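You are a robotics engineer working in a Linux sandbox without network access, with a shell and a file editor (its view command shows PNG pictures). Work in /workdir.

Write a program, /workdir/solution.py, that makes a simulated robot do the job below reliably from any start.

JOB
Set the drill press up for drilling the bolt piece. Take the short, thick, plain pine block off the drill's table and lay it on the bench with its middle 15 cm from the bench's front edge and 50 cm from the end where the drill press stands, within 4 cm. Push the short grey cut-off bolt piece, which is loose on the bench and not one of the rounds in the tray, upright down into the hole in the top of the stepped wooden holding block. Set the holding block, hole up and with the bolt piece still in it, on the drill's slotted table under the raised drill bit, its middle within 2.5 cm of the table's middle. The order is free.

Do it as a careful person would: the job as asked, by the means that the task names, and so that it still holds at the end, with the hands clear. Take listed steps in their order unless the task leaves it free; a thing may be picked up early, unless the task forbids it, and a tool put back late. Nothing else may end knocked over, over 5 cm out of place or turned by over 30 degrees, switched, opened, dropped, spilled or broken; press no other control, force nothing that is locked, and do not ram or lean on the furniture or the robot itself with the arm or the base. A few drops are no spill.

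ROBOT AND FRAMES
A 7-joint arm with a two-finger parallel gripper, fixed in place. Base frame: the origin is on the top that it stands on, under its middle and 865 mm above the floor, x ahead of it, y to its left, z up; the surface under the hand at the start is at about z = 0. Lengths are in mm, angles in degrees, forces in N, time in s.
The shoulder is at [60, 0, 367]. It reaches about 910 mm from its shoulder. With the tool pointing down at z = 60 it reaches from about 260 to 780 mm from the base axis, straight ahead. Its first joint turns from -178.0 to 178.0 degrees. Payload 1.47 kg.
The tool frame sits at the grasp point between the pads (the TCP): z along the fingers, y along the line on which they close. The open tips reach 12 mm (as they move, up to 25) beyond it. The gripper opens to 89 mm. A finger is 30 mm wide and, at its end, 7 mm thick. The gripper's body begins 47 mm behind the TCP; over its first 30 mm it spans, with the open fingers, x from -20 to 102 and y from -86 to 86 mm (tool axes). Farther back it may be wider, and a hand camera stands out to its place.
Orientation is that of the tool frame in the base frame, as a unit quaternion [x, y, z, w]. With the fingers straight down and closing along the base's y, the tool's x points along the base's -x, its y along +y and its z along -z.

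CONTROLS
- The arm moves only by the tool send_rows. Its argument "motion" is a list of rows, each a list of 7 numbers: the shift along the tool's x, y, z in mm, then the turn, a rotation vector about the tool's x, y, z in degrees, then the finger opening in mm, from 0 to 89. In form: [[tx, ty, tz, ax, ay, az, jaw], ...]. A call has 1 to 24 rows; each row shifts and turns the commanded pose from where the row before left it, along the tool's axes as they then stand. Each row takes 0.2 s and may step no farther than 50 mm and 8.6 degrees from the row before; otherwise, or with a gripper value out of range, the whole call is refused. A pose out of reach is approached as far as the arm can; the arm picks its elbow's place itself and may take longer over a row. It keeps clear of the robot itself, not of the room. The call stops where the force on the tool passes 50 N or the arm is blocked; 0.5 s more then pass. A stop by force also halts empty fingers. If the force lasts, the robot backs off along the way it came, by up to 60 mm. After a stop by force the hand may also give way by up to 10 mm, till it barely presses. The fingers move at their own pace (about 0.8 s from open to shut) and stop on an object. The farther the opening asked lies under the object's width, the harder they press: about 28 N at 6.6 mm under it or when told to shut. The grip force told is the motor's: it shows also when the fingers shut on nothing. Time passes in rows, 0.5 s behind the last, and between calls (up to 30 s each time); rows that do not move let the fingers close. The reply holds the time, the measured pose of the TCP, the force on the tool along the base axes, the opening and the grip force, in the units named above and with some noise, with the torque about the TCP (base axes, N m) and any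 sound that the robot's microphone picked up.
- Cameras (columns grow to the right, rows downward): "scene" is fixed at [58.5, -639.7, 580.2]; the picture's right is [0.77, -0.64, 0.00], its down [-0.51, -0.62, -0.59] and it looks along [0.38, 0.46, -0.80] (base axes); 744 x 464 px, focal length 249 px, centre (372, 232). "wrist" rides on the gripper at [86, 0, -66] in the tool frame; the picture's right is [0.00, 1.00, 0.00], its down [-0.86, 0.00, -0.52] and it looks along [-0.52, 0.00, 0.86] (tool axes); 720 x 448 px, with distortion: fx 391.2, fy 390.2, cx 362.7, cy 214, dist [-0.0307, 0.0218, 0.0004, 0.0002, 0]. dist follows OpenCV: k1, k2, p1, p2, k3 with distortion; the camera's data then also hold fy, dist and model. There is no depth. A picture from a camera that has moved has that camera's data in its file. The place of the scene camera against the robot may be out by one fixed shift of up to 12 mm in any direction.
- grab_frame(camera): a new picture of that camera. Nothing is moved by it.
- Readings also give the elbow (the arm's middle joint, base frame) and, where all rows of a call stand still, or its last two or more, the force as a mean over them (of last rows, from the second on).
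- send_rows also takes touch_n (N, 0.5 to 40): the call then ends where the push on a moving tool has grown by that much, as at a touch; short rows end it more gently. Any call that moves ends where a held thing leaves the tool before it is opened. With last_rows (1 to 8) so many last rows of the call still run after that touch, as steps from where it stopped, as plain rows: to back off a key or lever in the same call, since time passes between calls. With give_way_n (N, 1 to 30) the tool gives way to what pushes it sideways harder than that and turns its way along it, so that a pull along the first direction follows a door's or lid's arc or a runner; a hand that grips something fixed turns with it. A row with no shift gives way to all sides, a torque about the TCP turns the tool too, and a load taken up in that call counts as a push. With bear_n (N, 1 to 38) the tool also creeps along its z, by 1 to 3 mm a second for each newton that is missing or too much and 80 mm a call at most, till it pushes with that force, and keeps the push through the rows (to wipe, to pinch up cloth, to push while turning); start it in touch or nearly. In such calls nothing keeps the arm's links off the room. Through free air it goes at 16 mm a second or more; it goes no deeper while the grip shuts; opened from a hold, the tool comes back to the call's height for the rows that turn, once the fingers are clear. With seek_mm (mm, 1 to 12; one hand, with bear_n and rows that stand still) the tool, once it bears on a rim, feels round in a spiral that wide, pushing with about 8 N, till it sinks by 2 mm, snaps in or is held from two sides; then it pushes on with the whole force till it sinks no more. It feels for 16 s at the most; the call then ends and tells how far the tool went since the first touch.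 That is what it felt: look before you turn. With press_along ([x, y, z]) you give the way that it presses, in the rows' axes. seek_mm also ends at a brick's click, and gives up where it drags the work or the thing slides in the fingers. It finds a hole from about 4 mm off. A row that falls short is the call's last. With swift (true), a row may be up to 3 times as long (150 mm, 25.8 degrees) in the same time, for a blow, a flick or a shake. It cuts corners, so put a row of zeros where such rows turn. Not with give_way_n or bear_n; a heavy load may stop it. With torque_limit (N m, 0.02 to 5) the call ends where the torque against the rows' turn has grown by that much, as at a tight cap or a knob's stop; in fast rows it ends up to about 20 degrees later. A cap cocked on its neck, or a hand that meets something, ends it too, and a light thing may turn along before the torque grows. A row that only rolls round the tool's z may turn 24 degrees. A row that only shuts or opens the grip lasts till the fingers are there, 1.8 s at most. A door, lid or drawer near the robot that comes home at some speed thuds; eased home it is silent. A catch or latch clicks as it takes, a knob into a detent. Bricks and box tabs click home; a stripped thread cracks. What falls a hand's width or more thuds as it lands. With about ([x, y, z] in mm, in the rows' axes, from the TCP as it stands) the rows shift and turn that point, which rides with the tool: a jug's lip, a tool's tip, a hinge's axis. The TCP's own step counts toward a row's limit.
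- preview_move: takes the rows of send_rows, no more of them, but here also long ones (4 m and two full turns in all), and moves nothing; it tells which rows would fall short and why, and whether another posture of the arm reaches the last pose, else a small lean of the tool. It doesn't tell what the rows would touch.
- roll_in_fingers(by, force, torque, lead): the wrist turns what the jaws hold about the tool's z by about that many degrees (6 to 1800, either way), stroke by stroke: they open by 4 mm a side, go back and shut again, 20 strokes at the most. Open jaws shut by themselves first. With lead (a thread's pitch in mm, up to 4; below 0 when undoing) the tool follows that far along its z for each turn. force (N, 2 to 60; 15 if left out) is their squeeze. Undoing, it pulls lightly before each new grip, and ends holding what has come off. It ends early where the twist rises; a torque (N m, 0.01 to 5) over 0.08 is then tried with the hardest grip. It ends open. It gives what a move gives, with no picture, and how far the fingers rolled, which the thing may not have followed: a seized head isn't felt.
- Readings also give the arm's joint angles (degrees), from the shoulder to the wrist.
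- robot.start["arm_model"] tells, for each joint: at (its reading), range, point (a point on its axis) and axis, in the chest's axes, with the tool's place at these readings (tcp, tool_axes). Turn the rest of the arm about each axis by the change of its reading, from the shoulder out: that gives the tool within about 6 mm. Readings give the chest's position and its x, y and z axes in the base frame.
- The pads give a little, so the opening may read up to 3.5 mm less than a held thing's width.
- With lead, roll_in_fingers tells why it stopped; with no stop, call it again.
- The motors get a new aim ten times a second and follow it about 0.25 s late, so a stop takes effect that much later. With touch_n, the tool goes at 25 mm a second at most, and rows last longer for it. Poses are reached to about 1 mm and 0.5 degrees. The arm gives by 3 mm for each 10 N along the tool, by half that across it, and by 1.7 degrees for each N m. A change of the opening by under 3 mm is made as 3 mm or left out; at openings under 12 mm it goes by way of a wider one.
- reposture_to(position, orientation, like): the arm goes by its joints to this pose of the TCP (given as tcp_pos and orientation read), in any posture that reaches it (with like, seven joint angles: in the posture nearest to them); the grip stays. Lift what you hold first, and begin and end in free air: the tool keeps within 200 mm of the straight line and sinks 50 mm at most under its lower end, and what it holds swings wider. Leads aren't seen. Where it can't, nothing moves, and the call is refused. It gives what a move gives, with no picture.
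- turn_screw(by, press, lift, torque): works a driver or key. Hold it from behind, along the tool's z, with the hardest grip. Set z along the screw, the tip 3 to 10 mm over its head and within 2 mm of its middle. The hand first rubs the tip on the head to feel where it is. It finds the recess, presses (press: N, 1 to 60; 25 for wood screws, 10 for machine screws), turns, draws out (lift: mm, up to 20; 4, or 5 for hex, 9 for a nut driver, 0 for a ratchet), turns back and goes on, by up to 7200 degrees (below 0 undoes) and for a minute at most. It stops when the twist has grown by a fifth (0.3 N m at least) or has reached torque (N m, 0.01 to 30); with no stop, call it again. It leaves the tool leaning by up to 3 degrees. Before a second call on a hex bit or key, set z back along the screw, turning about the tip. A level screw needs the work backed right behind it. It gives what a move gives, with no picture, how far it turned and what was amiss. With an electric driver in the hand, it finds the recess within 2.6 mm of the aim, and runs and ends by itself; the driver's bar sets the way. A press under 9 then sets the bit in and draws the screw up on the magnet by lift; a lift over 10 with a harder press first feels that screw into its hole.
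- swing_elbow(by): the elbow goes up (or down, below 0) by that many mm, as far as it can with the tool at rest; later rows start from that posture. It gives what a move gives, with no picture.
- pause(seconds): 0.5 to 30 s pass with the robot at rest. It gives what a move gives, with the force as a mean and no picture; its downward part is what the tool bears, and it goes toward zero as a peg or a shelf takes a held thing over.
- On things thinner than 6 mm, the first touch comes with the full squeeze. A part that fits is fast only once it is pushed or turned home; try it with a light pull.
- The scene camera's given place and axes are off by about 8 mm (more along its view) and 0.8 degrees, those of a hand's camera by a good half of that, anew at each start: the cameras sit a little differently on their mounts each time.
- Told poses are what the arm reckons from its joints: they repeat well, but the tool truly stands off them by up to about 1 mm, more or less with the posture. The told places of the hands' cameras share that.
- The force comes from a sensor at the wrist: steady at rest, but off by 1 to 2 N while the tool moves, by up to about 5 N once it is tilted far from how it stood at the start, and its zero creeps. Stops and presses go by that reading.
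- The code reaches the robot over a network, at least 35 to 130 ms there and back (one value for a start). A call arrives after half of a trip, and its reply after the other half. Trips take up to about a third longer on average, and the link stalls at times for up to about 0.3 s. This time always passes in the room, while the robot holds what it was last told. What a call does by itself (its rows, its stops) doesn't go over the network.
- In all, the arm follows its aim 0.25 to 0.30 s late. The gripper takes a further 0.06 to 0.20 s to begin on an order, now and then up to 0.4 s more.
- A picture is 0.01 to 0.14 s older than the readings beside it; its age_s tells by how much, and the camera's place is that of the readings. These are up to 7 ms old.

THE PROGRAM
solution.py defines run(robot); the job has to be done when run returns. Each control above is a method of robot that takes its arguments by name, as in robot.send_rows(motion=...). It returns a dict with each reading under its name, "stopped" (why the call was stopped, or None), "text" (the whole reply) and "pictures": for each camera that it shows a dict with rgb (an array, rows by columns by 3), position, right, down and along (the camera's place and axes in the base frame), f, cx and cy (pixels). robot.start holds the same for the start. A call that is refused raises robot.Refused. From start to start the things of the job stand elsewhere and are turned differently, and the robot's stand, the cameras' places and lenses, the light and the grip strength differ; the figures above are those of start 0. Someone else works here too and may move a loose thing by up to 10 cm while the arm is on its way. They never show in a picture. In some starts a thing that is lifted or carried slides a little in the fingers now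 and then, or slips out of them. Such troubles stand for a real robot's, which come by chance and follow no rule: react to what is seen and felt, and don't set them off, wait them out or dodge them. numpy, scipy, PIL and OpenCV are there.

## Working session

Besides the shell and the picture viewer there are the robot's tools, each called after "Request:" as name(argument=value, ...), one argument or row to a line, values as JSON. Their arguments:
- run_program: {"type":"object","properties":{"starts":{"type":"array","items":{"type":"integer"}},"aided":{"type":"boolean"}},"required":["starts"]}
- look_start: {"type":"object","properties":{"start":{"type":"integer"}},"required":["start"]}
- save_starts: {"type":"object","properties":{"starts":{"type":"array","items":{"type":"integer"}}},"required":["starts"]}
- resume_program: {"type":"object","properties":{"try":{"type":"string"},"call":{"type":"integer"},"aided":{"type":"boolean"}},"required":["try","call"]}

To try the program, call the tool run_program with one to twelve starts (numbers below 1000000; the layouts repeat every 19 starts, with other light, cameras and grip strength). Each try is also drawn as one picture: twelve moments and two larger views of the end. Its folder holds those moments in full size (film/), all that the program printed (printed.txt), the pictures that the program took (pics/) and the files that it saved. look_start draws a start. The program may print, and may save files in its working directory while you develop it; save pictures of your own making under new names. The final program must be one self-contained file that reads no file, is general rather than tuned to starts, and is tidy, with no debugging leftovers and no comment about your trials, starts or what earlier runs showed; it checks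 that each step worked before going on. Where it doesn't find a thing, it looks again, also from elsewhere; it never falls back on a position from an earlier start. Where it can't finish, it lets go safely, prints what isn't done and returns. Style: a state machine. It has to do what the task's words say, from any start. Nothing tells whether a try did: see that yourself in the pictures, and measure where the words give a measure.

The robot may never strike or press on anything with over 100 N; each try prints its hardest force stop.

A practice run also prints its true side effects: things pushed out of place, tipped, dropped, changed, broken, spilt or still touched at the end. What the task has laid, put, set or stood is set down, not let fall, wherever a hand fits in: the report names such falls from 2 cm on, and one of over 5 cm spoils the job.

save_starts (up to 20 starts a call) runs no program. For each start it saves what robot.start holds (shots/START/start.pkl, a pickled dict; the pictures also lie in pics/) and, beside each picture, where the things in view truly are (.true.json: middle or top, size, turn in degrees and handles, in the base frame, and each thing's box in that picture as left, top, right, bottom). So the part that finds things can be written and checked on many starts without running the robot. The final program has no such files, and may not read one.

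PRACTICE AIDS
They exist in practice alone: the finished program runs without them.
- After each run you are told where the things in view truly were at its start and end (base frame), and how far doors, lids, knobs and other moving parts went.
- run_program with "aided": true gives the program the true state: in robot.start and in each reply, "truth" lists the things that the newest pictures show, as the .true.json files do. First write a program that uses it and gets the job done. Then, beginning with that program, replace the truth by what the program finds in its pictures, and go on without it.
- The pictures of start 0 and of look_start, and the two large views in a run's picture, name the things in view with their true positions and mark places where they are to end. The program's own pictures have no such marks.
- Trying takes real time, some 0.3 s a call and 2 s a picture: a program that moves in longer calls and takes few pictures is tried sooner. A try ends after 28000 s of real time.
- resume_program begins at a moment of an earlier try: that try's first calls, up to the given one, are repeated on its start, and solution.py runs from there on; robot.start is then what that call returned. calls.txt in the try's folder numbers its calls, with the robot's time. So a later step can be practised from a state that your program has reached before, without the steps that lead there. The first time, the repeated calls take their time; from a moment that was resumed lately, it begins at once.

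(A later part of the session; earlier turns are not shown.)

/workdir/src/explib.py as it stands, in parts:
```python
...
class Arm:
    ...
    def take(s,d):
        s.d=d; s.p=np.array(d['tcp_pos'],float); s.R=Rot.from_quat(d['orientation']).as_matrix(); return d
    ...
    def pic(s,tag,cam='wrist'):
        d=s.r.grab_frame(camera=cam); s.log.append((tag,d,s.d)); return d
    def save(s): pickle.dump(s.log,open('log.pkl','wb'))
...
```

Request:
run_program(
  starts=[15,18,2,3,4,11],
  aided=true,
)

```text
start 15: the program ran to its end; ended at 121 s after 107 calls; force stops 0; side effects: none; picture: runs/004_start15/film.png
truly, at the start (base frame, mm): pine packer middle [900.0, 230.0, 151.0], turned 0.0 degrees; cut-off bolt piece middle [633.0, 11.0, 14.0], turned -37.0 degrees; holding block bore top [790.0, -65.0, 23.0], turned 0.0 degrees; split holding block middle [785.0, -64.0, 23.0], turned 0.0 degrees; top of the drill table top [900.0, 250.0, 135.0], turned 0.0 degrees; 12 mm drill bit middle [436.0, 510.0, 84.0], turned 120.0 degrees; work lamp button middle [430.0, 680.0, 285.0], slid to -0.0 (shut 0.0, open 3.0); 10 mm drill bit middle [402.0, 510.0, 75.0], turned 40.0 degrees; 8 mm drill bit middle [334.0, 510.0, 67.0], turned -40.0 degrees; 7 mm drill bit middle [300.0, 510.0, 63.0], turned -80.0 degrees; dip pot middle [470.0, 410.0, 25.0], turned 0.0 degrees; centre punch middle [350.0, 360.0, 4.0], turned 90.0 degrees; thread tap middle [345.0, 275.0, 9.0], turned 80.0 degrees; drill bit stand middle [300.0, 510.0, 17.0], turned 0.0 degrees; aluminium flat bar middle [240.0, 320.0, 5.0], turned 20.0 degrees; vice screw middle [231.0, 170.0, 43.0], turned to -0.0 degrees (shut -4200.0, open 3540.0)
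truly, at the end (base frame, mm): pine packer middle [479.0, -49.0, 16.0], turned 90.0 degrees; cut-off bolt piece middle [900.0, 250.0, 195.0], turned -29.0 degrees; holding block bore top [906.0, 249.0, 158.0], turned 0.0 degrees; split holding block middle [901.0, 249.0, 158.0], turned 0.0 degrees; top of the drill table top [900.0, 250.0, 135.0], turned 0.0 degrees; drill table middle [897.0, 276.0, 126.0], turned to 0.0 degrees (shut 0.0, open 60.0); 9.5 mm drill bit middle [911.0, 252.0, 260.0], turned 0.0 degrees; chuck sleeve middle [911.0, 252.0, 326.0], turned to -0.0 degrees (shut -290.0, open 700.0); chuck collar middle [911.0, 252.0, 350.0], turned to -0.0 degrees (shut 0.0, open 360.0); table collar middle [900.0, 381.0, 108.0], slid to -0.0 (shut 0.0, open 130.0); quill lock lever middle [853.0, 210.0, 407.0], turned to 90.0 degrees (shut 0.0, open 90.0); stock tray middle [630.0, 310.0, 8.0], turned 0.0 degrees; start button middle [897.0, 189.0, 424.0], slid to -0.0 (shut 0.0, open 4.0); quill middle [911.0, 252.0, 427.0], slid to -36.0 (shut -36.0, open 14.0); stop button middle [935.0, 192.0, 424.0], slid to -0.0 (shut 0.0, open 4.0); speed dial middle [917.0, 182.0, 454.0], turned to -0.0 degrees (shut 0.0, open 220.0)
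truly, parts that move: work lamp button slides from 0 (shut) to 3 (open) mm: -0 at the start, -0 to -0 on the way, -0 at the end; vice screw turns from -4200 (shut) to 3540 (open) degrees: -0 at the start, -0 to -0 on the way, -0 at the end; quill lock lever turns from 0 (shut) to 90 (open) degrees: 90 at the start, 90 to 90 on the way, 90 at the end; clamp pad slides from -34 (shut) to 58 (open) mm: 0 at the start, 0 to 0 on the way, 0 at the end; clamp screw turns from -6120 (shut) to 10440 (open) degrees: -0 at the start, -0 to -0 on the way, -0 at the end; start button slides from 0 (shut) to 4 (open) mm: -0 at the start, -0 to -0 on the way, -0 at the end; right bench drawer slides from 0 (shut) to 340 (open) mm: 0 at the start, 0 to 0 on the way, 0 at the end; chuck sleeve turns from -290 (shut) to 700 (open) degrees: 0 at the start, 0 to 0 on the way, -0 at the end
None
go err 0.8 0.48 97.3 [757.1, -63.5, 74.9] F [0.3, -0.4, -1.8] T [0.06, 0.0, 0.07] gap 49.2 27.8 q [-16.3, 60.4, 11.8, 102.3, -3.1, -32.7, -12.2] None
PIC h4 [757.3, -63.4, 74.9] [('pin', [479.0, -49.0, 16.0], 90.0, 0), ('cut', [785.0, -64.0, 100.0], -30.0, 1), ('spl', [785.0, -65.0, 64.0], 1.0, 1)]
repose [  4.  53.  -3. 110.   1. -35.   3.] 99.8 [738.1, 15.1, 101.0] F [0.6, -0.1, -1.8] T [0.04, 0.03, 0.02] gap 49.2 27.4 q [4.5, 53.3, -3.7, 110.3, -0.6, -35.2, 4.0] None
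repose [ 28.  50. -21. 115.   3. -33.  19.] 101.0 [719.2, 93.2, 125.9] F [0.8, -0.4, -1.9] T [0.07, 0.02, 0.06] gap 49.2 27.6 q [27.8, 49.9, -19.8, 115.4, 3.8, -32.9, 17.3] None
repose [ 50.  50. -36. 118.   3. -27.  34.] 102.3 [699.4, 171.6, 151.6] F [0.4, 0.0, -1.8] T [0.03, -0.02, 0.03] gap 49.2 27.0 q [49.6, 49.8, -34.7, 117.7, 4.8, -27.5, 31.4] None
repose [ 67.  52. -47. 116.   2. -18.  45.] 103.4 [679.7, 250.0, 176.3] F [0.1, -0.3, -2.1] T [0.05, -0.05, 0.08] gap 49.2 27.4 q [66.8, 51.1, -45.4, 116.4, 5.1, -18.2, 41.6] None
PIC h5 [679.9, 249.9, 176.0] [('pin', [479.0, -49.0, 16.0], 90.0, 0), ('cut', [709.0, 250.0, 200.0], -29.0, 2), ('spl', [708.0, 249.0, 163.0], 1.0, 2)]
go err 1.3 0.12 109.2 [780.3, 248.8, 174.8] F [0.5, -0.1, -1.7] T [0.02, 0.02, 0.02] gap 49.2 27.5 q [48.8, 58.8, -36.5, 91.7, 1.0, -8.9, 39.3] None
PIC h6 [780.1, 249.2, 175.1] [('pin', [479.0, -49.0, 16.0], 90.0, 0), ('cut', [809.0, 249.0, 200.0], -29.0, 2), ('spl', [809.0, 248.0, 163.0], 1.0, 2)]
go err 0.6 0.12 114.6 [872.1, 250.6, 175.1] F [0.2, 0.1, -1.7] T [0.01, 0.01, 0.02] gap 49.2 27.7 q [32.8, 73.1, -28.5, 56.3, -0.2, 6.6, 35.6] None
PIC h7 [872.0, 250.4, 174.9] [('pin', [479.0, -49.0, 16.0], 90.0, 0), ('cut', [901.0, 251.0, 199.0], -29.0, 2), ('spl', [900.0, 249.0, 162.0], 1.0, 2)]
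go err 10.3 0.60 117.5 [872.6, 250.9, 170.2] F [0.3, 0.1, 0.5] T [0.07, -0.02, 0.02] gap 49.2 27.9 q [33.0, 74.1, -29.3, 55.7, 0.2, 6.2, 36.8] stopped in row 6: the force on the tool changed by as much as was asked; the commanded pose now lies on the row's line, as far along as the tool got
grip 118.7 [872.5, 249.9, 170.1] F [0.6, -0.4, -0.4] T [0.05, -0.01, 0.07] gap 72.3 0.0 q [33.2, 74.2, -29.7, 55.8, 0.1, 6.5, 36.8] None
go err 0.9 0.50 120.1 [779.5, 250.5, 199.4] F [0.7, -0.4, -1.2] T [0.06, -0.08, 0.09] gap 72.3 0.0 q [48.8, 55.1, -36.0, 92.9, 0.4, -7.2, 38.1] None
PIC h9 [779.9, 250.4, 199.9] [('pin', [479.0, -49.0, 16.0], 90.0, 0), ('cut', [900.0, 250.0, 195.0], -29.0, 0), ('spl', [901.0, 249.0, 158.0], 0.0, 0)]

start 18: the program ran to its end; ended at 138 s after 109 calls; force stops 0; side effects: none; picture: runs/004_start18/film.png
truly, at the start (base frame, mm): pine packer middle [658.0, -332.0, 151.0], turned -45.0 degrees; cut-off bolt piece middle [404.0, -341.0, 14.0], turned 165.0 degrees; holding block bore top [287.0, -405.0, 23.0], turned -45.0 degrees; split holding block middle [283.0, -401.0, 23.0], turned -45.0 degrees; quill lock lever middle [610.0, -313.0, 407.0], turned to 90.0 degrees (shut 0.0, open 90.0); clamp screw middle [337.0, -174.0, 13.0], turned to -0.0 degrees (shut -6120.0, open 10440.0); start button middle [626.0, -359.0, 424.0], slid to -0.0 (shut 0.0, open 4.0); speed dial middle [636.0, -377.0, 454.0], turned to -0.0 degrees (shut 0.0, open 220.0); clamp pad middle [270.0, -107.0, 12.0], slid to 0.0 (shut -34.0, open 58.0); stop button middle [655.0, -384.0, 424.0], slid to -0.0 (shut 0.0, open 4.0); chuck collar middle [681.0, -324.0, 350.0], turned to -0.0 degrees (shut 0.0, open 360.0); chuck sleeve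 middle [681.0, -324.0, 326.0], turned to 0.0 degrees (shut -290.0, open 700.0); rusty screw clamp middle [288.0, -73.0, 12.0], turned -45.0 degrees; quill middle [681.0, -324.0, 427.0], slid to -36.0 (shut -36.0, open 14.0); 9.5 mm drill bit middle [681.0, -324.0, 260.0], turned -45.0 degrees
truly, at the end (base frame, mm): pine packer middle [179.0, -218.0, 16.0], turned 45.0 degrees; holding block bore top [317.0, -355.0, 23.0], turned -55.0 degrees; split holding block middle [314.0, -350.0, 23.0], turned -55.0 degrees; top of the drill table top [672.0, -318.0, 135.0], turned -45.0 degrees; drill table middle [688.0, -298.0, 126.0], turned to -0.0 degrees (shut 0.0, open 60.0); 9.5 mm drill bit middle [681.0, -324.0, 260.0], turned -45.0 degrees; chuck sleeve middle [681.0, -324.0, 326.0], turned to 0.0 degrees (shut -290.0, open 700.0); table collar middle [764.0, -225.0, 108.0], slid to -0.0 (shut 0.0, open 130.0); chuck collar middle [681.0, -324.0, 350.0], turned to -0.0 degrees (shut 0.0, open 360.0); aluminium round middle [537.0, -137.0, 9.0], turned 57.0 degrees; quill lock lever middle [610.0, -313.0, 407.0], turned to 90.0 degrees (shut 0.0, open 90.0); aluminium round middle [575.0, -109.0, 9.0], turned 145.0 degrees; brass round middle [557.0, -81.0, 9.0], turned 37.0 degrees; stock tray middle [523.0, -85.0, 8.0], turned -45.0 degrees; brass round middle [519.0, -77.0, 9.0], turned 115.0 degrees; start button middle [626.0, -359.0, 424.0], slid to -0.0 (shut 0.0, open 4.0)
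truly, parts that move: quill lock lever turns from 0 (shut) to 90 (open) degrees: 90 at the start, 90 to 90 on the way, 90 at the end; clamp screw turns from -6120 (shut) to 10440 (open) degrees: -0 at the start, -0 to -0 on the way, -0 at the end; start button slides from 0 (shut) to 4 (open) mm: -0 at the start, -0 to -0 on the way, -0 at the end; speed dial turns from 0 (shut) to 220 (open) degrees: -0 at the start, -0 to -0 on the way, -0 at the end; clamp pad slides from -34 (shut) to 58 (open) mm: 0 at the start, 0 to 0 on the way, 0 at the end; stop button slides from 0 (shut) to 4 (open) mm: -0 at the start, -0 to -0 on the way, -0 at the end; chuck collar turns from 0 (shut) to 360 (open) degrees: -0 at the start, -0 to -0 on the way, -0 at the end; chuck sleeve turns from -290 (shut) to 700 (open) degrees: 0 at the start, 0 to 0 on the way, 0 at the end
9, -61.0, -60.9] None
go err 0.8 0.27 111.0 [265.4, -378.7, 74.4] F [-0.1, -0.1, 0.1] T [0.04, 0.0, 0.02] gap 33.1 1.3 q [-123.4, 64.9, 42.8, 155.6, -9.1, -59.1, -59.5] stopped in row 2: the held thing left the tool; the commanded pose is now the measured one
PIC h4 [265.6, -378.5, 74.2] [('pin', [179.0, -218.0, 16.0], 45.0, 0), ('cut', [286.0, -403.0, 36.0], 170.0, 0), ('spl', [282.0, -398.0, 23.0], -44.0, 0)]
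repose [-68.  46.  12. 158.  -6. -73. -14.] 114.3 [328.7, -324.6, 99.6] F [-0.4, -0.2, 0.3] T [0.06, 0.0, 0.04] gap 0.0 21.0 q [-66.1, 45.2, 9.8, 158.4, -7.0, -73.4, -12.4] None
repose [-18.  39. -15. 161.   6. -68.  14.] 116.0 [391.5, -270.8, 125.7] F [-0.3, -0.3, 0.4] T [0.08, 0.01, 0.04] gap 0.0 21.3 q [-18.6, 38.3, -14.6, 160.8, 6.5, -68.2, 14.1] None
repose [ 34.  43. -50. 160.   6. -50.  44.] 117.9 [454.4, -216.7, 151.0] F [-0.4, -0.1, 0.4] T [0.07, 0.0, 0.04] gap 0.0 21.0 q [32.8, 42.0, -48.7, 160.1, 7.9, -50.0, 41.4] None
repose [ 58.  47. -65. 154.   4. -31.  56.] 119.4 [516.9, -162.2, 176.9] F [-0.2, -0.1, 0.4] T [0.06, 0.01, 0.02] gap 0.0 21.5 q [57.5, 45.7, -63.7, 154.4, 5.7, -31.0, 53.9] None
PIC h5 [516.6, -162.5, 176.6] [('pin', [179.0, -218.0, 16.0], 45.0, 0), ('cut', [317.0, -355.0, 36.0], 160.0, 0), ('spl', [314.0, -350.0, 23.0], -55.0, 0)]
go err 0.5 0.31 125.0 [587.5, -233.4, 174.8] F [-0.3, -0.1, 0.4] T [0.06, 0.02, 0.02] gap 0.0 20.9 q [35.2, 47.7, -56.4, 136.9, -3.3, -28.5, 52.4] None
PIC h6 [587.3, -233.5, 175.1] [('pin', [179.0, -218.0, 16.0], 45.0, 0), ('cut', [317.0, -355.0, 36.0], 160.0, 0), ('spl', [314.0, -350.0, 23.0], -55.0, 0)]
go err 0.7 0.42 130.4 [651.7, -298.1, 174.7] F [-0.4, -0.3, 0.5] T [0.09, 0.0, 0.05] gap 0.0 20.8 q [17.8, 51.3, -48.4, 118.3, -8.6, -22.7, 52.2] None
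PIC h7 [651.8, -297.9, 175.0] [('pin', [179.0, -218.0, 16.0], 45.0, 0), ('cut', [317.0, -355.0, 36.0], 160.0, 0), ('spl', [314.0, -350.0, 23.0], -55.0, 0)]
go err 1.1 0.39 133.7 [652.1, -297.6, 161.0] F [-0.8, 0.4, 2.7] T [0.06, 0.01, 0.04] gap 0.0 22.4 q [17.2, 53.5, -47.7, 117.6, -8.0, -24.0, 52.2] None
grip 135.2 [651.9, -297.9, 159.6] F [-0.3, -0.1, 0.1] T [0.05, -0.01, 0.04] gap 72.0 0.1 q [16.8, 53.4, -47.3, 117.4, -8.0, -23.8, 52.3] None
go err 0.5 0.15 136.4 [586.9, -233.3, 200.1] F [0.1, -0.1, 0.4] T [0.07, 0.04, 0.0] gap 72.0 0.1 q [38.1, 44.1, -60.2, 138.0, -5.5, -26.2, 52.2] None
PIC h9 [587.4, -233.6, 199.8] [('pin', [179.0, -218.0, 16.0], 45.0, 0), ('cut', [317.0, -355.0, 36.0], 160.0, 0), ('spl', [314.0, -350.0, 23.0], -55.0, 0)]

start 2: the program ran to its end; ended at 136 s after 109 calls; force stops 0; side effects: pine packer tipped; pine packer on the floor; picture: runs/004_start2/film.png
truly, at the start (base frame, mm): pine packer middle [799.0, -403.0, 151.0], turned -45.0 degrees; workbench top [219.0, 205.0, 0.0], turned -45.0 degrees; cut-off bolt piece middle [373.0, -279.0, 14.0], turned -169.0 degrees; holding block bore top [454.0, -597.0, 23.0], turned -45.0 degrees; split holding block middle [451.0, -592.0, 23.0], turned -45.0 degrees; top of the drill table top [813.0, -389.0, 135.0], turned -45.0 degrees; quill lock lever middle [751.0, -384.0, 407.0], turned to 90.0 degrees (shut 0.0, open 90.0); clamp pad middle [411.0, -178.0, 12.0], slid to 0.0 (shut -34.0, open 58.0); rusty screw clamp middle [429.0, -143.0, 12.0], turned -45.0 degrees; clamp screw middle [478.0, -244.0, 13.0], turned to -0.0 degrees (shut -6120.0, open 10440.0)
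truly, at the end (base frame, mm): workbench top [219.0, 205.0, 0.0], turned -45.0 degrees; cut-off bolt piece middle [817.0, -395.0, 171.0], turned -168.0 degrees; holding block bore top [817.0, -394.0, 158.0], turned -45.0 degrees; split holding block middle [813.0, -390.0, 158.0], turned -45.0 degrees; top of the drill table top [813.0, -389.0, 135.0], turned -45.0 degrees; drill table middle [829.0, -369.0, 126.0], turned to -0.0 degrees (shut 0.0, open 60.0); 9.5 mm drill bit middle [822.0, -395.0, 260.0], turned -45.0 degrees; chuck sleeve middle [822.0, -395.0, 326.0], turned to 0.0 degrees (shut -290.0, open 700.0); table collar middle [906.0, -296.0, 108.0], slid to -0.0 (shut 0.0, open 130.0); aluminium round middle [679.0, -208.0, 9.0], turned 57.0 degrees; quill lock lever middle [751.0, -384.0, 407.0], turned to 90.0 degrees (shut 0.0, open 90.0); aluminium round middle [716.0, -180.0, 9.0], turned 145.0 degrees; brass round middle [698.0, -152.0, 9.0], turned 37.0 degrees; stock tray middle [665.0, -156.0, 8.0], turned -45.0 degrees; brass round middle [661.0, -148.0, 9.0], turned 115.0 degrees; steel round middle [643.0, -122.0, 9.0], turned 30.0 degrees
truly, parts that move: quill lock lever turns from 0 (shut) to 90 (open) degrees: 90 at the start, 90 to 90 on the way, 90 at the end; clamp pad slides from -34 (shut) to 58 (open) mm: 0 at the start, 0 to 0 on the way, 0 at the end; clamp screw turns from -6120 (shut) to 10440 (open) degrees: -0 at the start, -0 to -0 on the way, -0 at the end; vice screw turns from -4200 (shut) to 3540 (open) degrees: -0 at the start, -0 to -0 on the way, -0 at the end; work lamp button slides from 0 (shut) to 3 (open) mm: -0 at the start, -0 to -0 on the way, -0 at the end; chuck sleeve turns from -290 (shut) to 700 (open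) degrees: 0 at the start, 0 to 0 on the way, 0 at the end; drill table turns from 0 (shut) to 60 (open) degrees: 0 at the start, 0 to 0 on the way, -0 at the end; table collar slides from 0 (shut) to 130 (open) mm: -0 at the start, -0 to -0 on the way, -0 at the end
 T [0.14, 0.08, -0.01] gap 49.1 27.3 q [-82.0, 62.2, 26.1, 106.3, -5.6, -32.3, -28.1] None
PIC h4 [433.1, -572.9, 74.6] [('pin', [855.0, -395.0, 151.0], -29.0, 0), ('cut', [456.0, -598.0, 76.0], -170.0, 1), ('spl', [452.0, -594.0, 63.0], -45.0, 0)]
repose [-58.  51.   9. 117.  -2. -40.  -9.] 113.3 [488.5, -488.5, 100.4] F [0.1, -0.7, -1.5] T [0.15, 0.01, 0.08] gap 49.1 27.8 q [-58.4, 51.4, 9.7, 116.9, -1.3, -39.2, -9.6] None
repose [-24.  46. -15. 123.   3. -39.  13.] 114.8 [544.7, -403.0, 124.6] F [0.0, -0.3, -1.4] T [0.13, 0.01, 0.05] gap 49.1 27.9 q [-24.4, 46.2, -14.7, 123.3, 2.8, -39.5, 12.4] None
repose [  8.  48. -37. 125.   4. -32.  33.] 116.3 [602.1, -317.9, 150.9] F [0.8, -0.2, -1.8] T [0.09, 0.02, 0.0] gap 49.1 28.2 q [7.2, 47.1, -36.0, 125.3, 5.4, -31.6, 31.1] None
repose [ 30.  51. -51. 122.   2. -19.  48.] 117.6 [657.8, -233.4, 176.7] F [0.6, 0.1, -1.5] T [0.08, 0.04, -0.02] gap 49.1 27.5 q [29.4, 50.5, -50.0, 122.3, 3.4, -19.1, 46.9] None
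PIC h5 [657.8, -233.4, 176.1] [('pin', [855.0, -395.0, 151.0], -29.0, 0), ('cut', [681.0, -259.0, 177.0], -168.0, 0), ('spl', [677.0, -255.0, 165.0], -45.0, 0)]
go err 0.3 0.42 123.5 [728.3, -304.1, 175.3] F [0.2, -0.2, -1.2] T [0.13, 0.03, 0.03] gap 49.1 27.6 q [11.0, 56.9, -41.4, 99.8, -1.0, -11.9, 45.0] None
PIC h6 [728.1, -304.2, 175.5] [('pin', [855.0, -395.0, 151.0], -29.0, 0), ('cut', [751.0, -330.0, 177.0], -168.0, 1), ('spl', [747.0, -325.0, 165.0], -45.0, 1)]
go err 1.3 0.43 129.0 [793.4, -368.1, 174.1] F [0.3, 0.1, -1.5] T [0.09, 0.02, 0.0] gap 49.1 27.9 q [-6.6, 66.6, -30.6, 70.8, -3.6, 0.2, 40.3] None
PIC h7 [793.0, -368.6, 174.3] [('pin', [1503.0, -629.0, -842.0], 172.0, 90), ('cut', [816.0, -394.0, 176.0], -167.0, 0), ('spl', [813.0, -390.0, 163.0], -44.0, 0)]
go err 10.3 0.26 132.1 [793.8, -368.8, 169.6] F [0.9, -0.6, 0.2] T [0.17, 0.13, 0.02] gap 49.1 27.6 q [-6.2, 67.6, -31.6, 70.1, -3.0, 0.3, 41.2] stopped in row 6: the force on the tool changed by as much as was asked; the commanded pose now lies on the row's line, as far along as the tool got
grip 133.3 [793.1, -368.7, 170.1] F [0.6, -0.6, -0.2] T [0.11, 0.02, 0.02] gap 72.4 0.0 q [-6.2, 67.4, -31.5, 70.4, -3.1, 0.6, 41.0] None
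go err 0.7 0.40 134.7 [728.3, -303.5, 199.5] F [1.0, 0.1, 0.2] T [0.08, 0.09, -0.07] gap 72.4 0.1 q [11.5, 53.4, -41.6, 100.7, -1.5, -9.7, 43.3] None
PIC h9 [728.4, -303.8, 199.3] [('pin', [1503.0, -629.0, -842.0], 172.0, 90), ('cut', [817.0, -395.0, 171.0], -168.0, 0), ('spl', [813.0, -390.0, 158.0], -45.0, 0)]

start 3: the program ran to its end; ended at 137 s after 107 calls; force stops 0; side effects: none; picture: runs/004_start3/film.png
truly, at the start (base frame, mm): pine packer middle [764.0, -367.0, 151.0], turned -45.0 degrees; workbench top [184.0, 240.0, 0.0], turned -45.0 degrees; cut-off bolt piece middle [368.0, -230.0, 14.0], turned 35.0 degrees; holding block bore top [463.0, -326.0, 23.0], turned -45.0 degrees; split holding block middle [460.0, -321.0, 23.0], turned -45.0 degrees; top of the drill table top [778.0, -353.0, 135.0], turned -45.0 degrees; quill lock lever middle [716.0, -348.0, 407.0], turned to 90.0 degrees (shut 0.0, open 90.0); start button middle [733.0, -394.0, 424.0], slid to -0.0 (shut 0.0, open 4.0); speed dial middle [742.0, -413.0, 454.0], turned to -0.0 degrees (shut 0.0, open 220.0); clamp screw middle [443.0, -209.0, 13.0], turned to -0.0 degrees (shut -6120.0, open 10440.0); chuck collar middle [787.0, -360.0, 350.0], turned to -0.0 degrees (shut 0.0, open 360.0); chuck sleeve middle [787.0, -360.0, 326.0], turned to 0.0 degrees (shut -290.0, open 700.0); stop button middle [762.0, -419.0, 424.0], slid to -0.0 (shut 0.0, open 4.0); clamp pad middle [376.0, -142.0, 12.0], slid to 0.0 (shut -34.0, open 58.0); 9.5 mm drill bit middle [787.0, -360.0, 260.0], turned -45.0 degrees; rusty screw clamp middle [394.0, -108.0, 12.0], turned -45.0 degrees
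truly, at the end (base frame, mm): pine packer middle [270.0, -267.0, 16.0], turned 45.0 degrees; workbench top [184.0, 240.0, 0.0], turned -45.0 degrees; cut-off bolt piece middle [772.0, -351.0, 195.0], turned 46.0 degrees; holding block bore top [781.0, -359.0, 158.0], turned -45.0 degrees; split holding block middle [777.0, -354.0, 158.0], turned -45.0 degrees; top of the drill table top [778.0, -353.0, 135.0], turned -45.0 degrees; drill table middle [794.0, -333.0, 126.0], turned to -0.0 degrees (shut 0.0, open 60.0); 9.5 mm drill bit middle [787.0, -360.0, 260.0], turned -45.0 degrees; chuck sleeve middle [787.0, -360.0, 326.0], turned to 0.0 degrees (shut -290.0, open 700.0); table collar middle [870.0, -261.0, 108.0], slid to -0.0 (shut 0.0, open 130.0); chuck collar middle [787.0, -360.0, 350.0], turned to -0.0 degrees (shut 0.0, open 360.0); aluminium round middle [644.0, -173.0, 9.0], turned 57.0 degrees; quill lock lever middle [716.0, -348.0, 407.0], turned to 90.0 degrees (shut 0.0, open 90.0); aluminium round middle [681.0, -144.0, 9.0], turned 145.0 degrees; brass round middle [663.0, -117.0, 9.0], turned 37.0 degrees; stock tray middle [629.0, -120.0, 8.0], turned -45.0 degrees
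truly, parts that move: quill lock lever turns from 0 (shut) to 90 (open) degrees: 90 at the start, 90 to 90 on the way, 90 at the end; start button slides from 0 (shut) to 4 (open) mm: -0 at the start, -0 to -0 on the way, -0 at the end; speed dial turns from 0 (shut) to 220 (open) degrees: -0 at the start, -0 to -0 on the way, -0 at the end; clamp screw turns from -6120 (shut) to 10440 (open) degrees: -0 at the start, -0 to -0 on the way, -0 at the end; chuck collar turns from 0 (shut) to 360 (open) degrees: -0 at the start, -0 to -0 on the way, -0 at the end; chuck sleeve turns from -290 (shut) to 700 (open) degrees: 0 at the start, 0 to 0 on the way, 0 at the end; stop button slides from 0 (shut) to 4 (open) mm: -0 at the start, -0 to -0 on the way, -0 at the end; clamp pad slides from -34 (shut) to 58 (open) mm: 0 at the start, 0 to 0 on the way, 0 at the end
p 113.3 [438.2, -300.4, 35.6] F [1.1, 1.1, 1.5] T [0.12, 0.19, -0.17] gap 49.3 27.3 q [-18.7, 59.3, -13.8, 140.6, 7.9, -67.8, 18.8] None
go err 0.4 0.19 114.2 [438.3, -300.5, 75.2] F [0.3, 0.7, -1.2] T [0.03, 0.1, -0.08] gap 49.3 27.4 q [-17.7, 50.6, -15.4, 146.0, 6.5, -64.9, 17.2] None
PIC h4 [438.2, -300.6, 75.1] [('pin', [270.0, -267.0, 16.0], 45.0, 0), ('cut', [451.0, -319.0, 100.0], 46.0, 0), ('spl', [457.0, -322.0, 63.0], -44.0, 0)]
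repose [  8.  50. -33. 146.   7. -54.  34.] 116.9 [484.6, -274.4, 100.8] F [0.7, 1.3, -1.3] T [-0.04, 0.11, -0.16] gap 49.3 28.1 q [6.8, 49.3, -32.3, 145.6, 6.8, -53.8, 32.6] None
repose [ 24.  50. -45. 143.   5. -43.  44.] 118.0 [530.4, -249.1, 125.6] F [0.8, 1.1, -1.2] T [-0.02, 0.11, -0.15] gap 49.3 27.9 q [24.5, 50.2, -44.8, 143.0, 5.6, -42.5, 43.5] None
repose [ 40.  50. -56. 132.   3. -22.  52.] 119.3 [622.9, -197.3, 176.1] F [0.7, 1.2, -0.6] T [0.01, 0.17, -0.16] gap 49.3 27.8 q [40.0, 49.4, -54.8, 131.8, 5.3, -21.3, 49.4] None
PIC h5 [622.7, -197.3, 175.9] [('pin', [270.0, -267.0, 16.0], 45.0, 0), ('cut', [636.0, -215.0, 201.0], 46.0, 1), ('spl', [642.0, -219.0, 164.0], -45.0, 1)]
go err 0.7 0.28 125.0 [692.9, -267.9, 175.6] F [0.4, 1.5, -1.1] T [-0.05, 0.1, -0.16] gap 49.3 27.1 q [20.2, 53.5, -46.2, 111.8, -0.5, -16.2, 47.8] None
PIC h6 [693.1, -267.8, 175.1] [('pin', [270.0, -267.0, 16.0], 45.0, 0), ('cut', [707.0, -286.0, 200.0], 46.0, 0), ('spl', [712.0, -289.0, 163.0], -45.0, 0)]
go err 0.7 0.28 130.6 [758.6, -333.6, 175.3] F [1.3, 1.9, -1.2] T [-0.07, 0.19, -0.24] gap 49.3 27.4 q [2.6, 60.1, -36.5, 87.7, -4.1, -6.4, 44.7] None
PIC h7 [758.5, -333.6, 175.4] [('pin', [270.0, -267.0, 16.0], 45.0, 0), ('cut', [773.0, -352.0, 199.0], 46.0, 2), ('spl', [778.0, -355.0, 162.0], -45.0, 2)]
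go err 10.8 0.33 133.2 [758.4, -333.5, 171.2] F [-0.2, 1.2, 0.9] T [-0.06, 0.0, -0.11] gap 49.3 27.6 q [2.5, 60.6, -36.3, 87.5, -4.0, -6.6, 44.8] stopped in row 5: the force on the tool changed by as much as was asked; the commanded pose now lies on the row's line, as far along as the tool got
grip 134.4 [758.4, -333.4, 171.1] F [0.4, 1.3, 0.3] T [-0.05, 0.08, -0.13] gap 72.4 0.0 q [3.1, 61.0, -37.1, 87.6, -3.8, -6.8, 45.0] None
go err 0.9 0.45 135.8 [692.5, -267.9, 200.4] F [0.7, 1.4, 0.2] T [-0.07, 0.1, -0.18] gap 72.4 0.1 q [20.4, 49.2, -46.4, 112.8, -1.1, -14.0, 45.5] None
PIC h9 [692.7, -268.0, 200.2] [('pin', [270.0, -267.0, 16.0], 45.0, 0), ('cut', [772.0, -351.0, 195.0], 46.0, 0), ('spl', [777.0, -354.0, 158.0], -45.0, 0)]

start 4: the program crashed; ended at 122 s after 96 calls; force stops 0; side effects: jig is still touched; picture: runs/004_start4/film.png
truly, at the start (base frame, mm): pine packer middle [728.0, -332.0, 151.0], turned -45.0 degrees; workbench top [148.0, 276.0, 0.0], turned -45.0 degrees; cut-off bolt piece middle [701.0, -142.0, 14.0], turned -39.0 degrees; holding block bore top [444.0, -417.0, 23.0], turned -45.0 degrees; split holding block middle [441.0, -413.0, 23.0], turned -45.0 degrees; top of the drill table top [742.0, -318.0, 135.0], turned -45.0 degrees; quill lock lever middle [681.0, -313.0, 407.0], turned to 90.0 degrees (shut 0.0, open 90.0); start button middle [697.0, -359.0, 424.0], slid to -0.0 (shut 0.0, open 4.0); speed dial middle [706.0, -378.0, 454.0], turned to -0.0 degrees (shut 0.0, open 220.0)
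truly, at the end (base frame, mm): pine packer middle [234.0, -233.0, 16.0], turned 45.0 degrees; workbench top [148.0, 276.0, 0.0], turned -45.0 degrees; cut-off bolt piece middle [570.0, -246.0, 148.0], turned -52.0 degrees; holding block bore top [569.0, -245.0, 135.0], turned -44.0 degrees; split holding block middle [565.0, -241.0, 136.0], turned -44.0 degrees; top of the drill table top [742.0, -318.0, 135.0], turned -45.0 degrees; aluminium round middle [608.0, -137.0, 9.0], turned 57.0 degrees; clamp screw middle [407.0, -174.0, 13.0], turned to -0.0 degrees (shut -6120.0, open 10440.0); stock tray middle [594.0, -85.0, 8.0], turned -45.0 degrees; aluminium round middle [646.0, -109.0, 9.0], turned 145.0 degrees; brass round middle [628.0, -81.0, 9.0], turned 37.0 degrees; drill table middle [759.0, -298.0, 126.0], turned to -0.0 degrees (shut 0.0, open 60.0); 9.5 mm drill bit middle [751.0, -325.0, 260.0], turned -45.0 degrees; rusty screw clamp middle [358.0, -73.0, 12.0], turned -45.0 degrees; chuck sleeve middle [751.0, -325.0, 326.0], turned to 0.0 degrees (shut -290.0, open 700.0); table collar middle [835.0, -226.0, 108.0], slid to -0.0 (shut 0.0, open 130.0)
truly, parts that move: quill lock lever turns from 0 (shut) to 90 (open) degrees: 90 at the start, 90 to 90 on the way, 90 at the end; start button slides from 0 (shut) to 4 (open) mm: -0 at the start, -0 to -0 on the way, -0 at the end; speed dial turns from 0 (shut) to 220 (open) degrees: -0 at the start, -0 to -0 on the way, -0 at the end; work lamp button slides from 0 (shut) to 3 (open) mm: -0 at the start, -0 to -0 on the way, -0 at the end; chuck collar turns from 0 (shut) to 360 (open) degrees: -0 at the start, -0 to -0 on the way, -0 at the end; chuck sleeve turns from -290 (shut) to 700 (open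) degrees: 0 at the start, 0 to 0 on the way, 0 at the end; stop button slides from 0 (shut) to 4 (open) mm: -0 at the start, -0 to -0 on the way, -0 at the end; clamp screw turns from -6120 (shut) to 10440 (open) degrees: -0 at the start, -0 to -0 on the way, -0 at the end
, -3.9] None
go err 0.6 0.40 112.7 [421.1, -392.8, 35.5] F [-0.1, 0.0, 0.2] T [0.02, 0.01, 0.01] gap 70.0 0.0 q [-52.2, 58.1, 3.3, 132.2, -2.7, -62.3, -4.4] None
PIC h2 [421.0, -392.7, 35.6] [('pin', [234.0, -233.0, 16.0], 45.0, 0), ('cut', [444.0, -418.0, 36.0], -55.0, 0), ('spl', [441.0, -413.0, 23.0], -45.0, 0)]
grip 115.5 [421.0, -392.6, 35.6] F [-0.1, -0.3, 0.8] T [0.16, 0.06, 0.03] gap 49.2 27.6 q [-52.3, 58.1, 3.3, 132.2, -2.8, -62.2, -4.4] None
go err 0.7 0.50 116.4 [421.3, -392.9, 75.1] F [-0.3, 0.0, -1.3] T [0.05, 0.02, 0.02] gap 49.2 27.3 q [-52.5, 49.6, 3.3, 137.3, -3.5, -58.6, -3.8] None
PIC h4 [421.6, -392.9, 75.1] [('pin', [234.0, -233.0, 16.0], 45.0, 0), ('cut', [445.0, -418.0, 75.0], -53.0, 0), ('spl', [441.0, -414.0, 63.0], -44.0, 0)]
repose [-24.  45. -13. 142.   4. -57.  12.] 119.1 [462.7, -335.3, 100.4] F [-0.3, -0.1, -1.4] T [0.05, 0.01, 0.03] gap 49.2 27.2 q [-23.8, 44.9, -13.3, 142.0, 3.4, -56.8, 12.3] None
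repose [ 10.  46. -36. 145.   6. -48.  32.] 120.5 [504.3, -277.3, 125.7] F [-0.1, -0.1, -1.3] T [0.05, 0.02, 0.01] gap 49.2 26.9 q [9.4, 44.7, -34.7, 144.6, 7.0, -48.1, 31.1] None
repose [ 36.  48. -52. 144.   4. -36.  48.] 121.8 [545.7, -219.6, 150.8] F [-0.2, 0.0, -1.2] T [0.05, 0.02, 0.02] gap 49.2 26.8 q [34.9, 47.4, -50.8, 144.3, 6.3, -36.0, 45.6] None
Traceback (most recent call last):
  File "solution.py", line 122, in run
    A.travel(B(-300,450,35+141),L); pic('h5')
    ~~~~~~~~^^^^^^^^^^^^^^^^^^^^^^
  File "solution.py", line 75, in travel
    for pb,Rb,qb in split(np.array(s.d['joint angles']),s.p,s.R,np.array(p,float),R,2): s.repose(pb,Rb)
                                                                                        ~~~~~~~~^^^^^^^
  File "solution.py", line 54, in repose
    d=s.take(s.r.reposture_to(position=list(map(float,p)),orientation=Rot.from_matrix(R).as_quat().tolist(),like=q.tolist())); s.show('repose %s'%np.round(q)); return d
             ~~~~~~~~~~~~~~~~^^^^^^^^^^^^^^^^^^^^^^^^^^^^^^^^^^^^^^^^^^^^^^^^^^^^^^^^^^^^^^^^^^^^^^^^^^^^^^^^^^^^^^^^^^^^^^^
Refused: it found no way there; nothing moved

start 11: the program crashed; ended at 105 s after 94 calls; force stops 0; side effects: none; picture: runs/004_start11/film.png
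truly, at the start (base frame, mm): pine packer middle [658.0, -332.0, 151.0], turned -45.0 degrees; cut-off bolt piece middle [591.0, -206.0, 14.0], turned -154.0 degrees; holding block bore top [255.0, -475.0, 23.0], turned -45.0 degrees; split holding block middle [251.0, -471.0, 23.0], turned -45.0 degrees; top of the drill table top [672.0, -318.0, 135.0], turned -45.0 degrees
truly, at the end (base frame, mm): pine packer middle [163.0, -233.0, 16.0], turned 45.0 degrees; cut-off bolt piece middle [591.0, -206.0, 14.0], turned -154.0 degrees; holding block bore top [252.0, -473.0, 23.0], turned -47.0 degrees; split holding block middle [249.0, -469.0, 23.0], turned -47.0 degrees; top of the drill table top [672.0, -318.0, 135.0], turned -45.0 degrees; right bench drawer middle [305.0, -303.0, -122.0], slid to 0.0 (shut 0.0, open 340.0); clamp screw middle [337.0, -174.0, 13.0], turned to -0.0 degrees (shut -6120.0, open 10440.0); clamp pad middle [270.0, -107.0, 12.0], slid to 0.0 (shut -34.0, open 58.0); rusty screw clamp middle [288.0, -73.0, 12.0], turned -45.0 degrees; aluminium round middle [537.0, -137.0, 9.0], turned 57.0 degrees
truly, parts that move: work lamp button slides from 0 (shut) to 3 (open) mm: -0 at the start, -0 to -0 on the way, -0 at the end; clamp screw turns from -6120 (shut) to 10440 (open) degrees: -0 at the start, -0 to -0 on the way, -0 at the end; drill table turns from 0 (shut) to 60 (open) degrees: 0 at the start, 0 to 0 on the way, -0 at the end; chuck collar turns from 0 (shut) to 360 (open) degrees: -0 at the start, -0 to -0 on the way, -0 at the end; chuck sleeve turns from -290 (shut) to 700 (open) degrees: 0 at the start, 0 to 0 on the way, 0 at the end; clamp pad slides from -34 (shut) to 58 (open) mm: 0 at the start, 0 to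 0 on the way, 0 at the end; right bench drawer slides from 0 (shut) to 340 (open) mm: 0 at the start, 0 to 0 on the way, 0 at the end; table collar slides from 0 (shut) to 130 (open) mm: -0 at the start, -0 to -0 on the way, -0 at the end
('pin', [163.0, -233.0, 16.0], 45.0, 0), ('cut', [591.0, -206.0, 14.0], -154.0, 0), ('spl', [251.0, -471.0, 23.0], -45.0, 0)]
go err 0.4 0.32 95.4 [231.1, -450.8, 89.9] F [1.7, 0.6, -1.2] T [-0.18, -0.03, -0.17] gap 70.0 0.0 q [-137.1, 64.0, 50.9, 148.6, -7.0, -41.8, -66.2] None
go err 0.6 0.41 98.2 [231.5, -450.7, 34.8] F [1.9, 0.2, -1.4] T [-0.17, -0.04, -0.16] gap 70.0 0.0 q [-134.0, 73.7, 44.2, 142.3, -13.0, -43.7, -68.7] None
PIC h2 [231.4, -450.7, 34.7] [('pin', [163.0, -233.0, 16.0], 45.0, 0), ('cut', [591.0, -206.0, 14.0], -154.0, 0), ('spl', [251.0, -471.0, 23.0], -45.0, 0)]
grip 101.1 [231.4, -450.9, 34.9] F [1.8, 0.1, -1.3] T [-0.05, -0.02, -0.13] gap 49.2 27.8 q [-133.8, 73.2, 44.3, 142.3, -12.4, -43.3, -68.4] None
go err 0.7 0.12 102.2 [230.9, -450.6, 75.2] F [2.3, -0.1, -1.3] T [-0.14, 0.0, -0.17] gap 47.5 0.9 q [-136.1, 66.4, 48.9, 147.1, -8.5, -42.3, -66.8] None
PIC h4 [230.8, -450.6, 74.3] [('pin', [163.0, -233.0, 16.0], 45.0, 0), ('cut', [591.0, -206.0, 14.0], -154.0, 0), ('spl', [249.0, -469.0, 23.0], -47.0, 0)]
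repose [-106.   53.   37.  155.   -8.  -61.  -41.] 104.4 [230.8, -450.6, 74.3] F [1.9, 0.2, -1.4] T [-0.17, -0.04, -0.16] gap 0.0 20.7 q [-136.1, 66.6, 48.8, 147.0, -8.7, -42.3, -66.8] the held thing left the tool; the commanded pose is now the measured one
Traceback (most recent call last):
  File "solution.py", line 122, in run
    A.travel(B(-300,450,35+141),L); pic('h5')
    ~~~~~~~~^^^^^^^^^^^^^^^^^^^^^^
  File "solution.py", line 75, in travel
    for pb,Rb,qb in split(np.array(s.d['joint angles']),s.p,s.R,np.array(p,float),R,2): s.repose(pb,Rb)
                                                                                        ~~~~~~~~^^^^^^^
  File "solution.py", line 54, in repose
    d=s.take(s.r.reposture_to(position=list(map(float,p)),orientation=Rot.from_matrix(R).as_quat().tolist(),like=q.tolist())); s.show('repose %s'%np.round(q)); return d
             ~~~~~~~~~~~~~~~~^^^^^^^^^^^^^^^^^^^^^^^^^^^^^^^^^^^^^^^^^^^^^^^^^^^^^^^^^^^^^^^^^^^^^^^^^^^^^^^^^^^^^^^^^^^^^^^
Refused: it found no way there; nothing moved
```

```bash
cd /workdir
for s in 15 3 11; do echo == $s; grep -v '^\(chest\|elbow\|joint\|orient\|wrist_t\|grasp_f\|finger\|t:\|force\|tcp\)' runs/004_start$s/printed.txt | sed -n '/PIC b2/,/PIC \(i4\|lost\)/p' | sed "s/the force on the tool changed.*/TOUCH/; s/\.0\b//g; s/, /,/g; s/T \[[^]]*\]//; s/q \[[^]]*\]//; s/('pin'[^)]*),//; s/; the commanded.*//" | cut -c1-150; done; grep PIC runs/004_start2/printed.txt | sed "s/, ('cut.*//" | sed -n '12,16p'
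```

```text
== 15
PIC b2 [633.5,10.7,62.2] [('cut',[633,11,14],-37,0),('spl',[785,-64,23],0,0)]
go err 1.1 0.26 27 [632.4,10.9,61.1] F [0.4,-0.2,0.2]  gap 35.1 0.1  None
go err 1.2 0.26 28.4 [633.7,11.7,41.6] F [-0.1,-0.2,0.1]  gap 35.1 0  None
grip 29.6 [633.7,11.6,41.6] F [0.1,0.1,-0.1]  gap 9.6 27.7  None
go err 1 0.26 30.8 [632.1,11.2,99.6] F [0.6,-0.3,-0.2]  gap 9.6 27.8  None
PIC b4 [632.2,11.1,99.4] [('cut',[632,11,72],-37,1),('spl',[785,-64,23],0,0)]
repose [-5. 72.  0. 40.  0. 69. -5.] 34 [774.7,-65.3,109.6] F [0.3,-0.3,-0.4]  gap 9.6 28  None
PIC i0 [774.7,-65,109.9] [('cut',[774,-65,82],-38,1),('spl',[785,-64,23],0,0)]
go err 10.6 0.34 35.9 [781.3,-64.2,106] F [0.2,-0.1,-0.3]  gap 9.6 27.7  None
PIC i1 [781.2,-64.3,105.2] [('cut',[781,-65,77],-38,1),('spl',[785,-64,23],0,0)]
go err 22.2 0.32 38.8 [781.3,-64.7,96.4] F [0.4,-0.1,0.2]  gap 9.6 27.5  None
grip 40 [781.3,-64.4,96.3] F [0,-0.1,0.4]  gap 16.5 0.1  None
go err 2.2 0.00 41.6 [780.2,-64.4,124.4] F [0.4,0.1,0.5]  gap 16.5 0.1  None
grip 43.8 [781.6,-64.7,126.6] F [0,-0.4,-0.1]  gap 69.6 0  None
PIC i4 [781.4,-64.7,126.3] [('cut',[784,-64,60],-30,0),('spl',[785,-64,23],0,0)]
== 3
PIC b2 [368.6,-230,62.4] [('cut',[368,-230,14],35,0),('spl',[460,-321,23],-45,0)]
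go err 0.9 0.26 27.4 [367.3,-229.9,61.5] F [0.1,0,-0.5]  gap 35.2 0.1  None
go err 0.8 0.36 28.8 [368.8,-230,41.1] F [0.2,0.4,-0.4]  gap 35.2 0.2  None
grip 30.2 [368.3,-230.2,41.2] F [0.1,0,0.2]  gap 9.7 27.2  None
go err 0.8 0.27 31.2 [367.3,-229.6,99.8] F [0.7,-0.4,-0.5]  gap 9.7 27.3  None
PIC b4 [367.7,-229.6,99.5] [('cut',[368,-230,72],36,1),('spl',[460,-321,23],-45,0)]
repose [-39.  27.  -0. 121.  -0.  32.   6.] 33.7 [452.5,-315.9,109.7] F [0.3,-0.2,-0.1]  gap 9.7 28  None
PIC i0 [452.5,-315.2,110] [('cut',[452,-315,82],28,0),('spl',[460,-321,23],-45,0)]
go err 0.7 0.35 35.6 [463.3,-326.5,99.6] F [0.3,-0.4,0.2]  gap 9.7 27.9  None
PIC i1 [463.1,-326.3,99.7] [('cut',[463,-326,72],28,0),('spl',[460,-321,23],-45,0)]
go err 11.9 0.38 39 [463.3,-326.5,87.9] F [0,-0.2,0.2]  gap 9.7 28.5  stopped in row 9: TOUCH
mean force: [-0.43,-0.04,7.72]
the tool went since the first touch: [0.2,0.1,-0.9]
grip 58.1 [463.8,-326.1,87.4] F [-0.3,0,-0.2]  gap 16.5 0.1  None
go err 6.6 1.26 58.9 [463,-323.2,111.5] F [0.2,0.2,-0.3]  gap 16.5 0  None
grip 60.3 [463.5,-323.5,111.9] F [-0.2,-0.3,-0.2]  gap 70 0  None
PIC i4 [463.5,-323.5,111.9] [('cut',[452,-318,60],46,0),('spl',[458,-321,23],-46,0)]
== 11
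PIC b2 [593.7,-207,66.5] [('cut',[591,-206,14],-154,0),('spl',[251,-471,23],-45,0)]
go err 5.7 1.31 27.9 [593.3,-206.9,67.1] F [-2.4,0.9,12.3]  gap 35.3 0.2  None
go err 25.8 1.98 29 [593.8,-207.1,66.6] F [0.2,0,-0.5]  gap 35.3 0  stopped in row 1: TOUCH
grip 30.2 [593.8,-207.2,66.7] F [0.5,0,-0.1]  gap 0 20.3  None
go err 1.9 0.32 31 [589.8,-205,98.9] F [-0.8,-0.2,-0.9]  gap 0 20.2  None
PIC b4 [590.7,-205.7,100.1] [('cut',[591,-206,14],-154,0),('spl',[251,-471,23],-45,0)]
repose [-43.  26.   0. 124.   0.  30. -10.] 33.5 [417.5,-334.8,105.1] F [0.2,0.6,-1]  gap 0 19.6  None
repose [-68.  26.   0. 122.   0.  32. -23.] 34.8 [243.6,-464.7,109.8] F [0,-0.2,-0.4]  gap 0 19.9  None
PIC i0 [244.6,-464.1,110.1] [('cut',[591,-206,14],-154,0),('spl',[251,-471,23],-45,0)]
go err 0.8 0.26 37 [254.9,-475.7,100.3] F [0.1,0,-0.2]  gap 0 20.2  None
PIC i1 [254.8,-475.3,100.3] [('cut',[591,-206,14],-154,0),('spl',[251,-471,23],-45,0)]
grip 39.8 [254.8,-475.4,100.2] F [0,-0.3,-0.3]  gap 70 0.1  None
repose [-21.  18.  -0. 128.  -0.   9.   0.] 42.3 [590.1,-207.8,200.2] F [0.4,0.3,-0.9]  gap 70 0.1  None
PIC lost [590.1,-207.7,200.1] [('cut',[591,-206,14],-154,0),('spl',[251,-471,23],-45,0)]
PIC i4 [457.2, -596.6, 102.1] [('pin', [799.0, -403.0, 151.0], -45.0, 0)
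PIC t0 [678.7, -282.7, 239.7] [('pin', [799.0, -403.0, 151.0], -45.0, 0), ('spl', [453.0, -593.0, 23.0], -45.0, 0)]
PIC t1 [728.4, -332.7, 189.9] [('pin', [799.0, -403.0, 151.0], -45.0, 0), ('spl', [453.0, -593.0, 23.0], -45.0, 0)]
PIC t2 [779.1, -383.7, 163.8] [('pin', [855.0, -395.0, 151.0], -29.0, 0), ('spl', [453.0, -593.0, 23.0], -45.0, 0)]
PIC t4 [671.8, -276.2, 174.7] [('pin', [855.0, -395.0, 151.0], -29.0, 0), ('spl', [453.0, -593.0, 23.0], -45.0, 0)]
```

```bash
cd /workdir
for s in 18 2 3 4; do echo == $s; grep -A3 'mean force' runs/004_start$s/printed.txt | cut -c1-200; grep 'PIC i1' runs/004_start$s/printed.txt | sed "s/('pin'[^)]*),//"; done; sed -n 33,42p runs/004_start3/calls.txt
cat > src/exp4.py <<'E'
def run(robot):
    A=Arm(robot); A.jaw=0; Z=np.array([0,0,1.]); out=open('o.txt','w')
    def step(d,n=1,**kw):
        r=A.R.T@np.array(d,float)/n
        return A.take(robot.send_rows(motion=[[*map(float,r),0,0,0,0]]*n,**kw))
    p0=A.p.copy(); c=np.zeros(3)
    for d in [(0,0,0)]*2+[(.3,0,0)]*5+[(-.3,0,0)]*5+[(0,.3,0)]*5+[(0,-.3,0)]*5+[(0,0,-5),(0,0,5),(0,0,-5),(0,0,-2),(0,0,2),(0,0,-2)]:
        step(d); c+=d; a=A.p-p0-c; A.take(robot.pause(seconds=1)); print(np.round(c,1),np.round(a,1),np.round(A.p-p0-c,1),A.d['orientation'],file=out)
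    A.pic('a')
    step((0,0,-8),8,touch_n=2); print(A.p,A.d['stopped'],file=out); A.pic('b')
    A.save()
E
cat src/explib.py src/exp4.py > solution.py
```

```text
== 18
mean force: [-1.01, 0.42, 7.26]
wrist_torque: [-0.04, -0.01, 0.0]
finger_gap: 9.2
grasp_force: 28.1
PIC i1 [285.9, -405.1, 100.0] [ ('cut', [286.0, -405.0, 73.0], 165.0, 1), ('spl', [283.0, -401.0, 23.0], -45.0, 0)]
== 2
mean force: [-0.56, 0.85, 6.01]
wrist_torque: [-0.04, 0.01, 0.0]
finger_gap: 9.2
grasp_force: 28.0
PIC i1 [453.9, -596.6, 100.0] [ ('cut', [454.0, -597.0, 73.0], -172.0, 1), ('spl', [451.0, -592.0, 23.0], -45.0, 0)]
== 3
mean force: [-0.43, -0.04, 7.72]
wrist_torque: [-0.04, 0.01, -0.01]
finger_gap: 9.2
grasp_force: 27.6
PIC i1 [463.1, -326.3, 99.7] [ ('cut', [463.0, -326.0, 72.0], 28.0, 0), ('spl', [460.0, -321.0, 23.0], -45.0, 0)]
== 4
mean force: [-0.57, 0.2, 7.65]
wrist_torque: [0.02, -0.04, 0.0]
finger_gap: 9.6
grasp_force: 27.5
PIC i1 [442.5, -418.2, 99.5] [ ('cut', [443.0, -419.0, 72.0], -72.0, 1), ('spl', [441.0, -413.0, 23.0], -45.0, 0)]
33 34.8 s grab_frame
34 35.6 s send_rows
35 36.6 s pause
36 36.7 s grab_frame
37 39.0 s send_rows
38 56.2 s send_rows
39 58.1 s send_rows
40 58.9 s send_rows
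41 60.3 s send_rows
42 61.4 s pause
```

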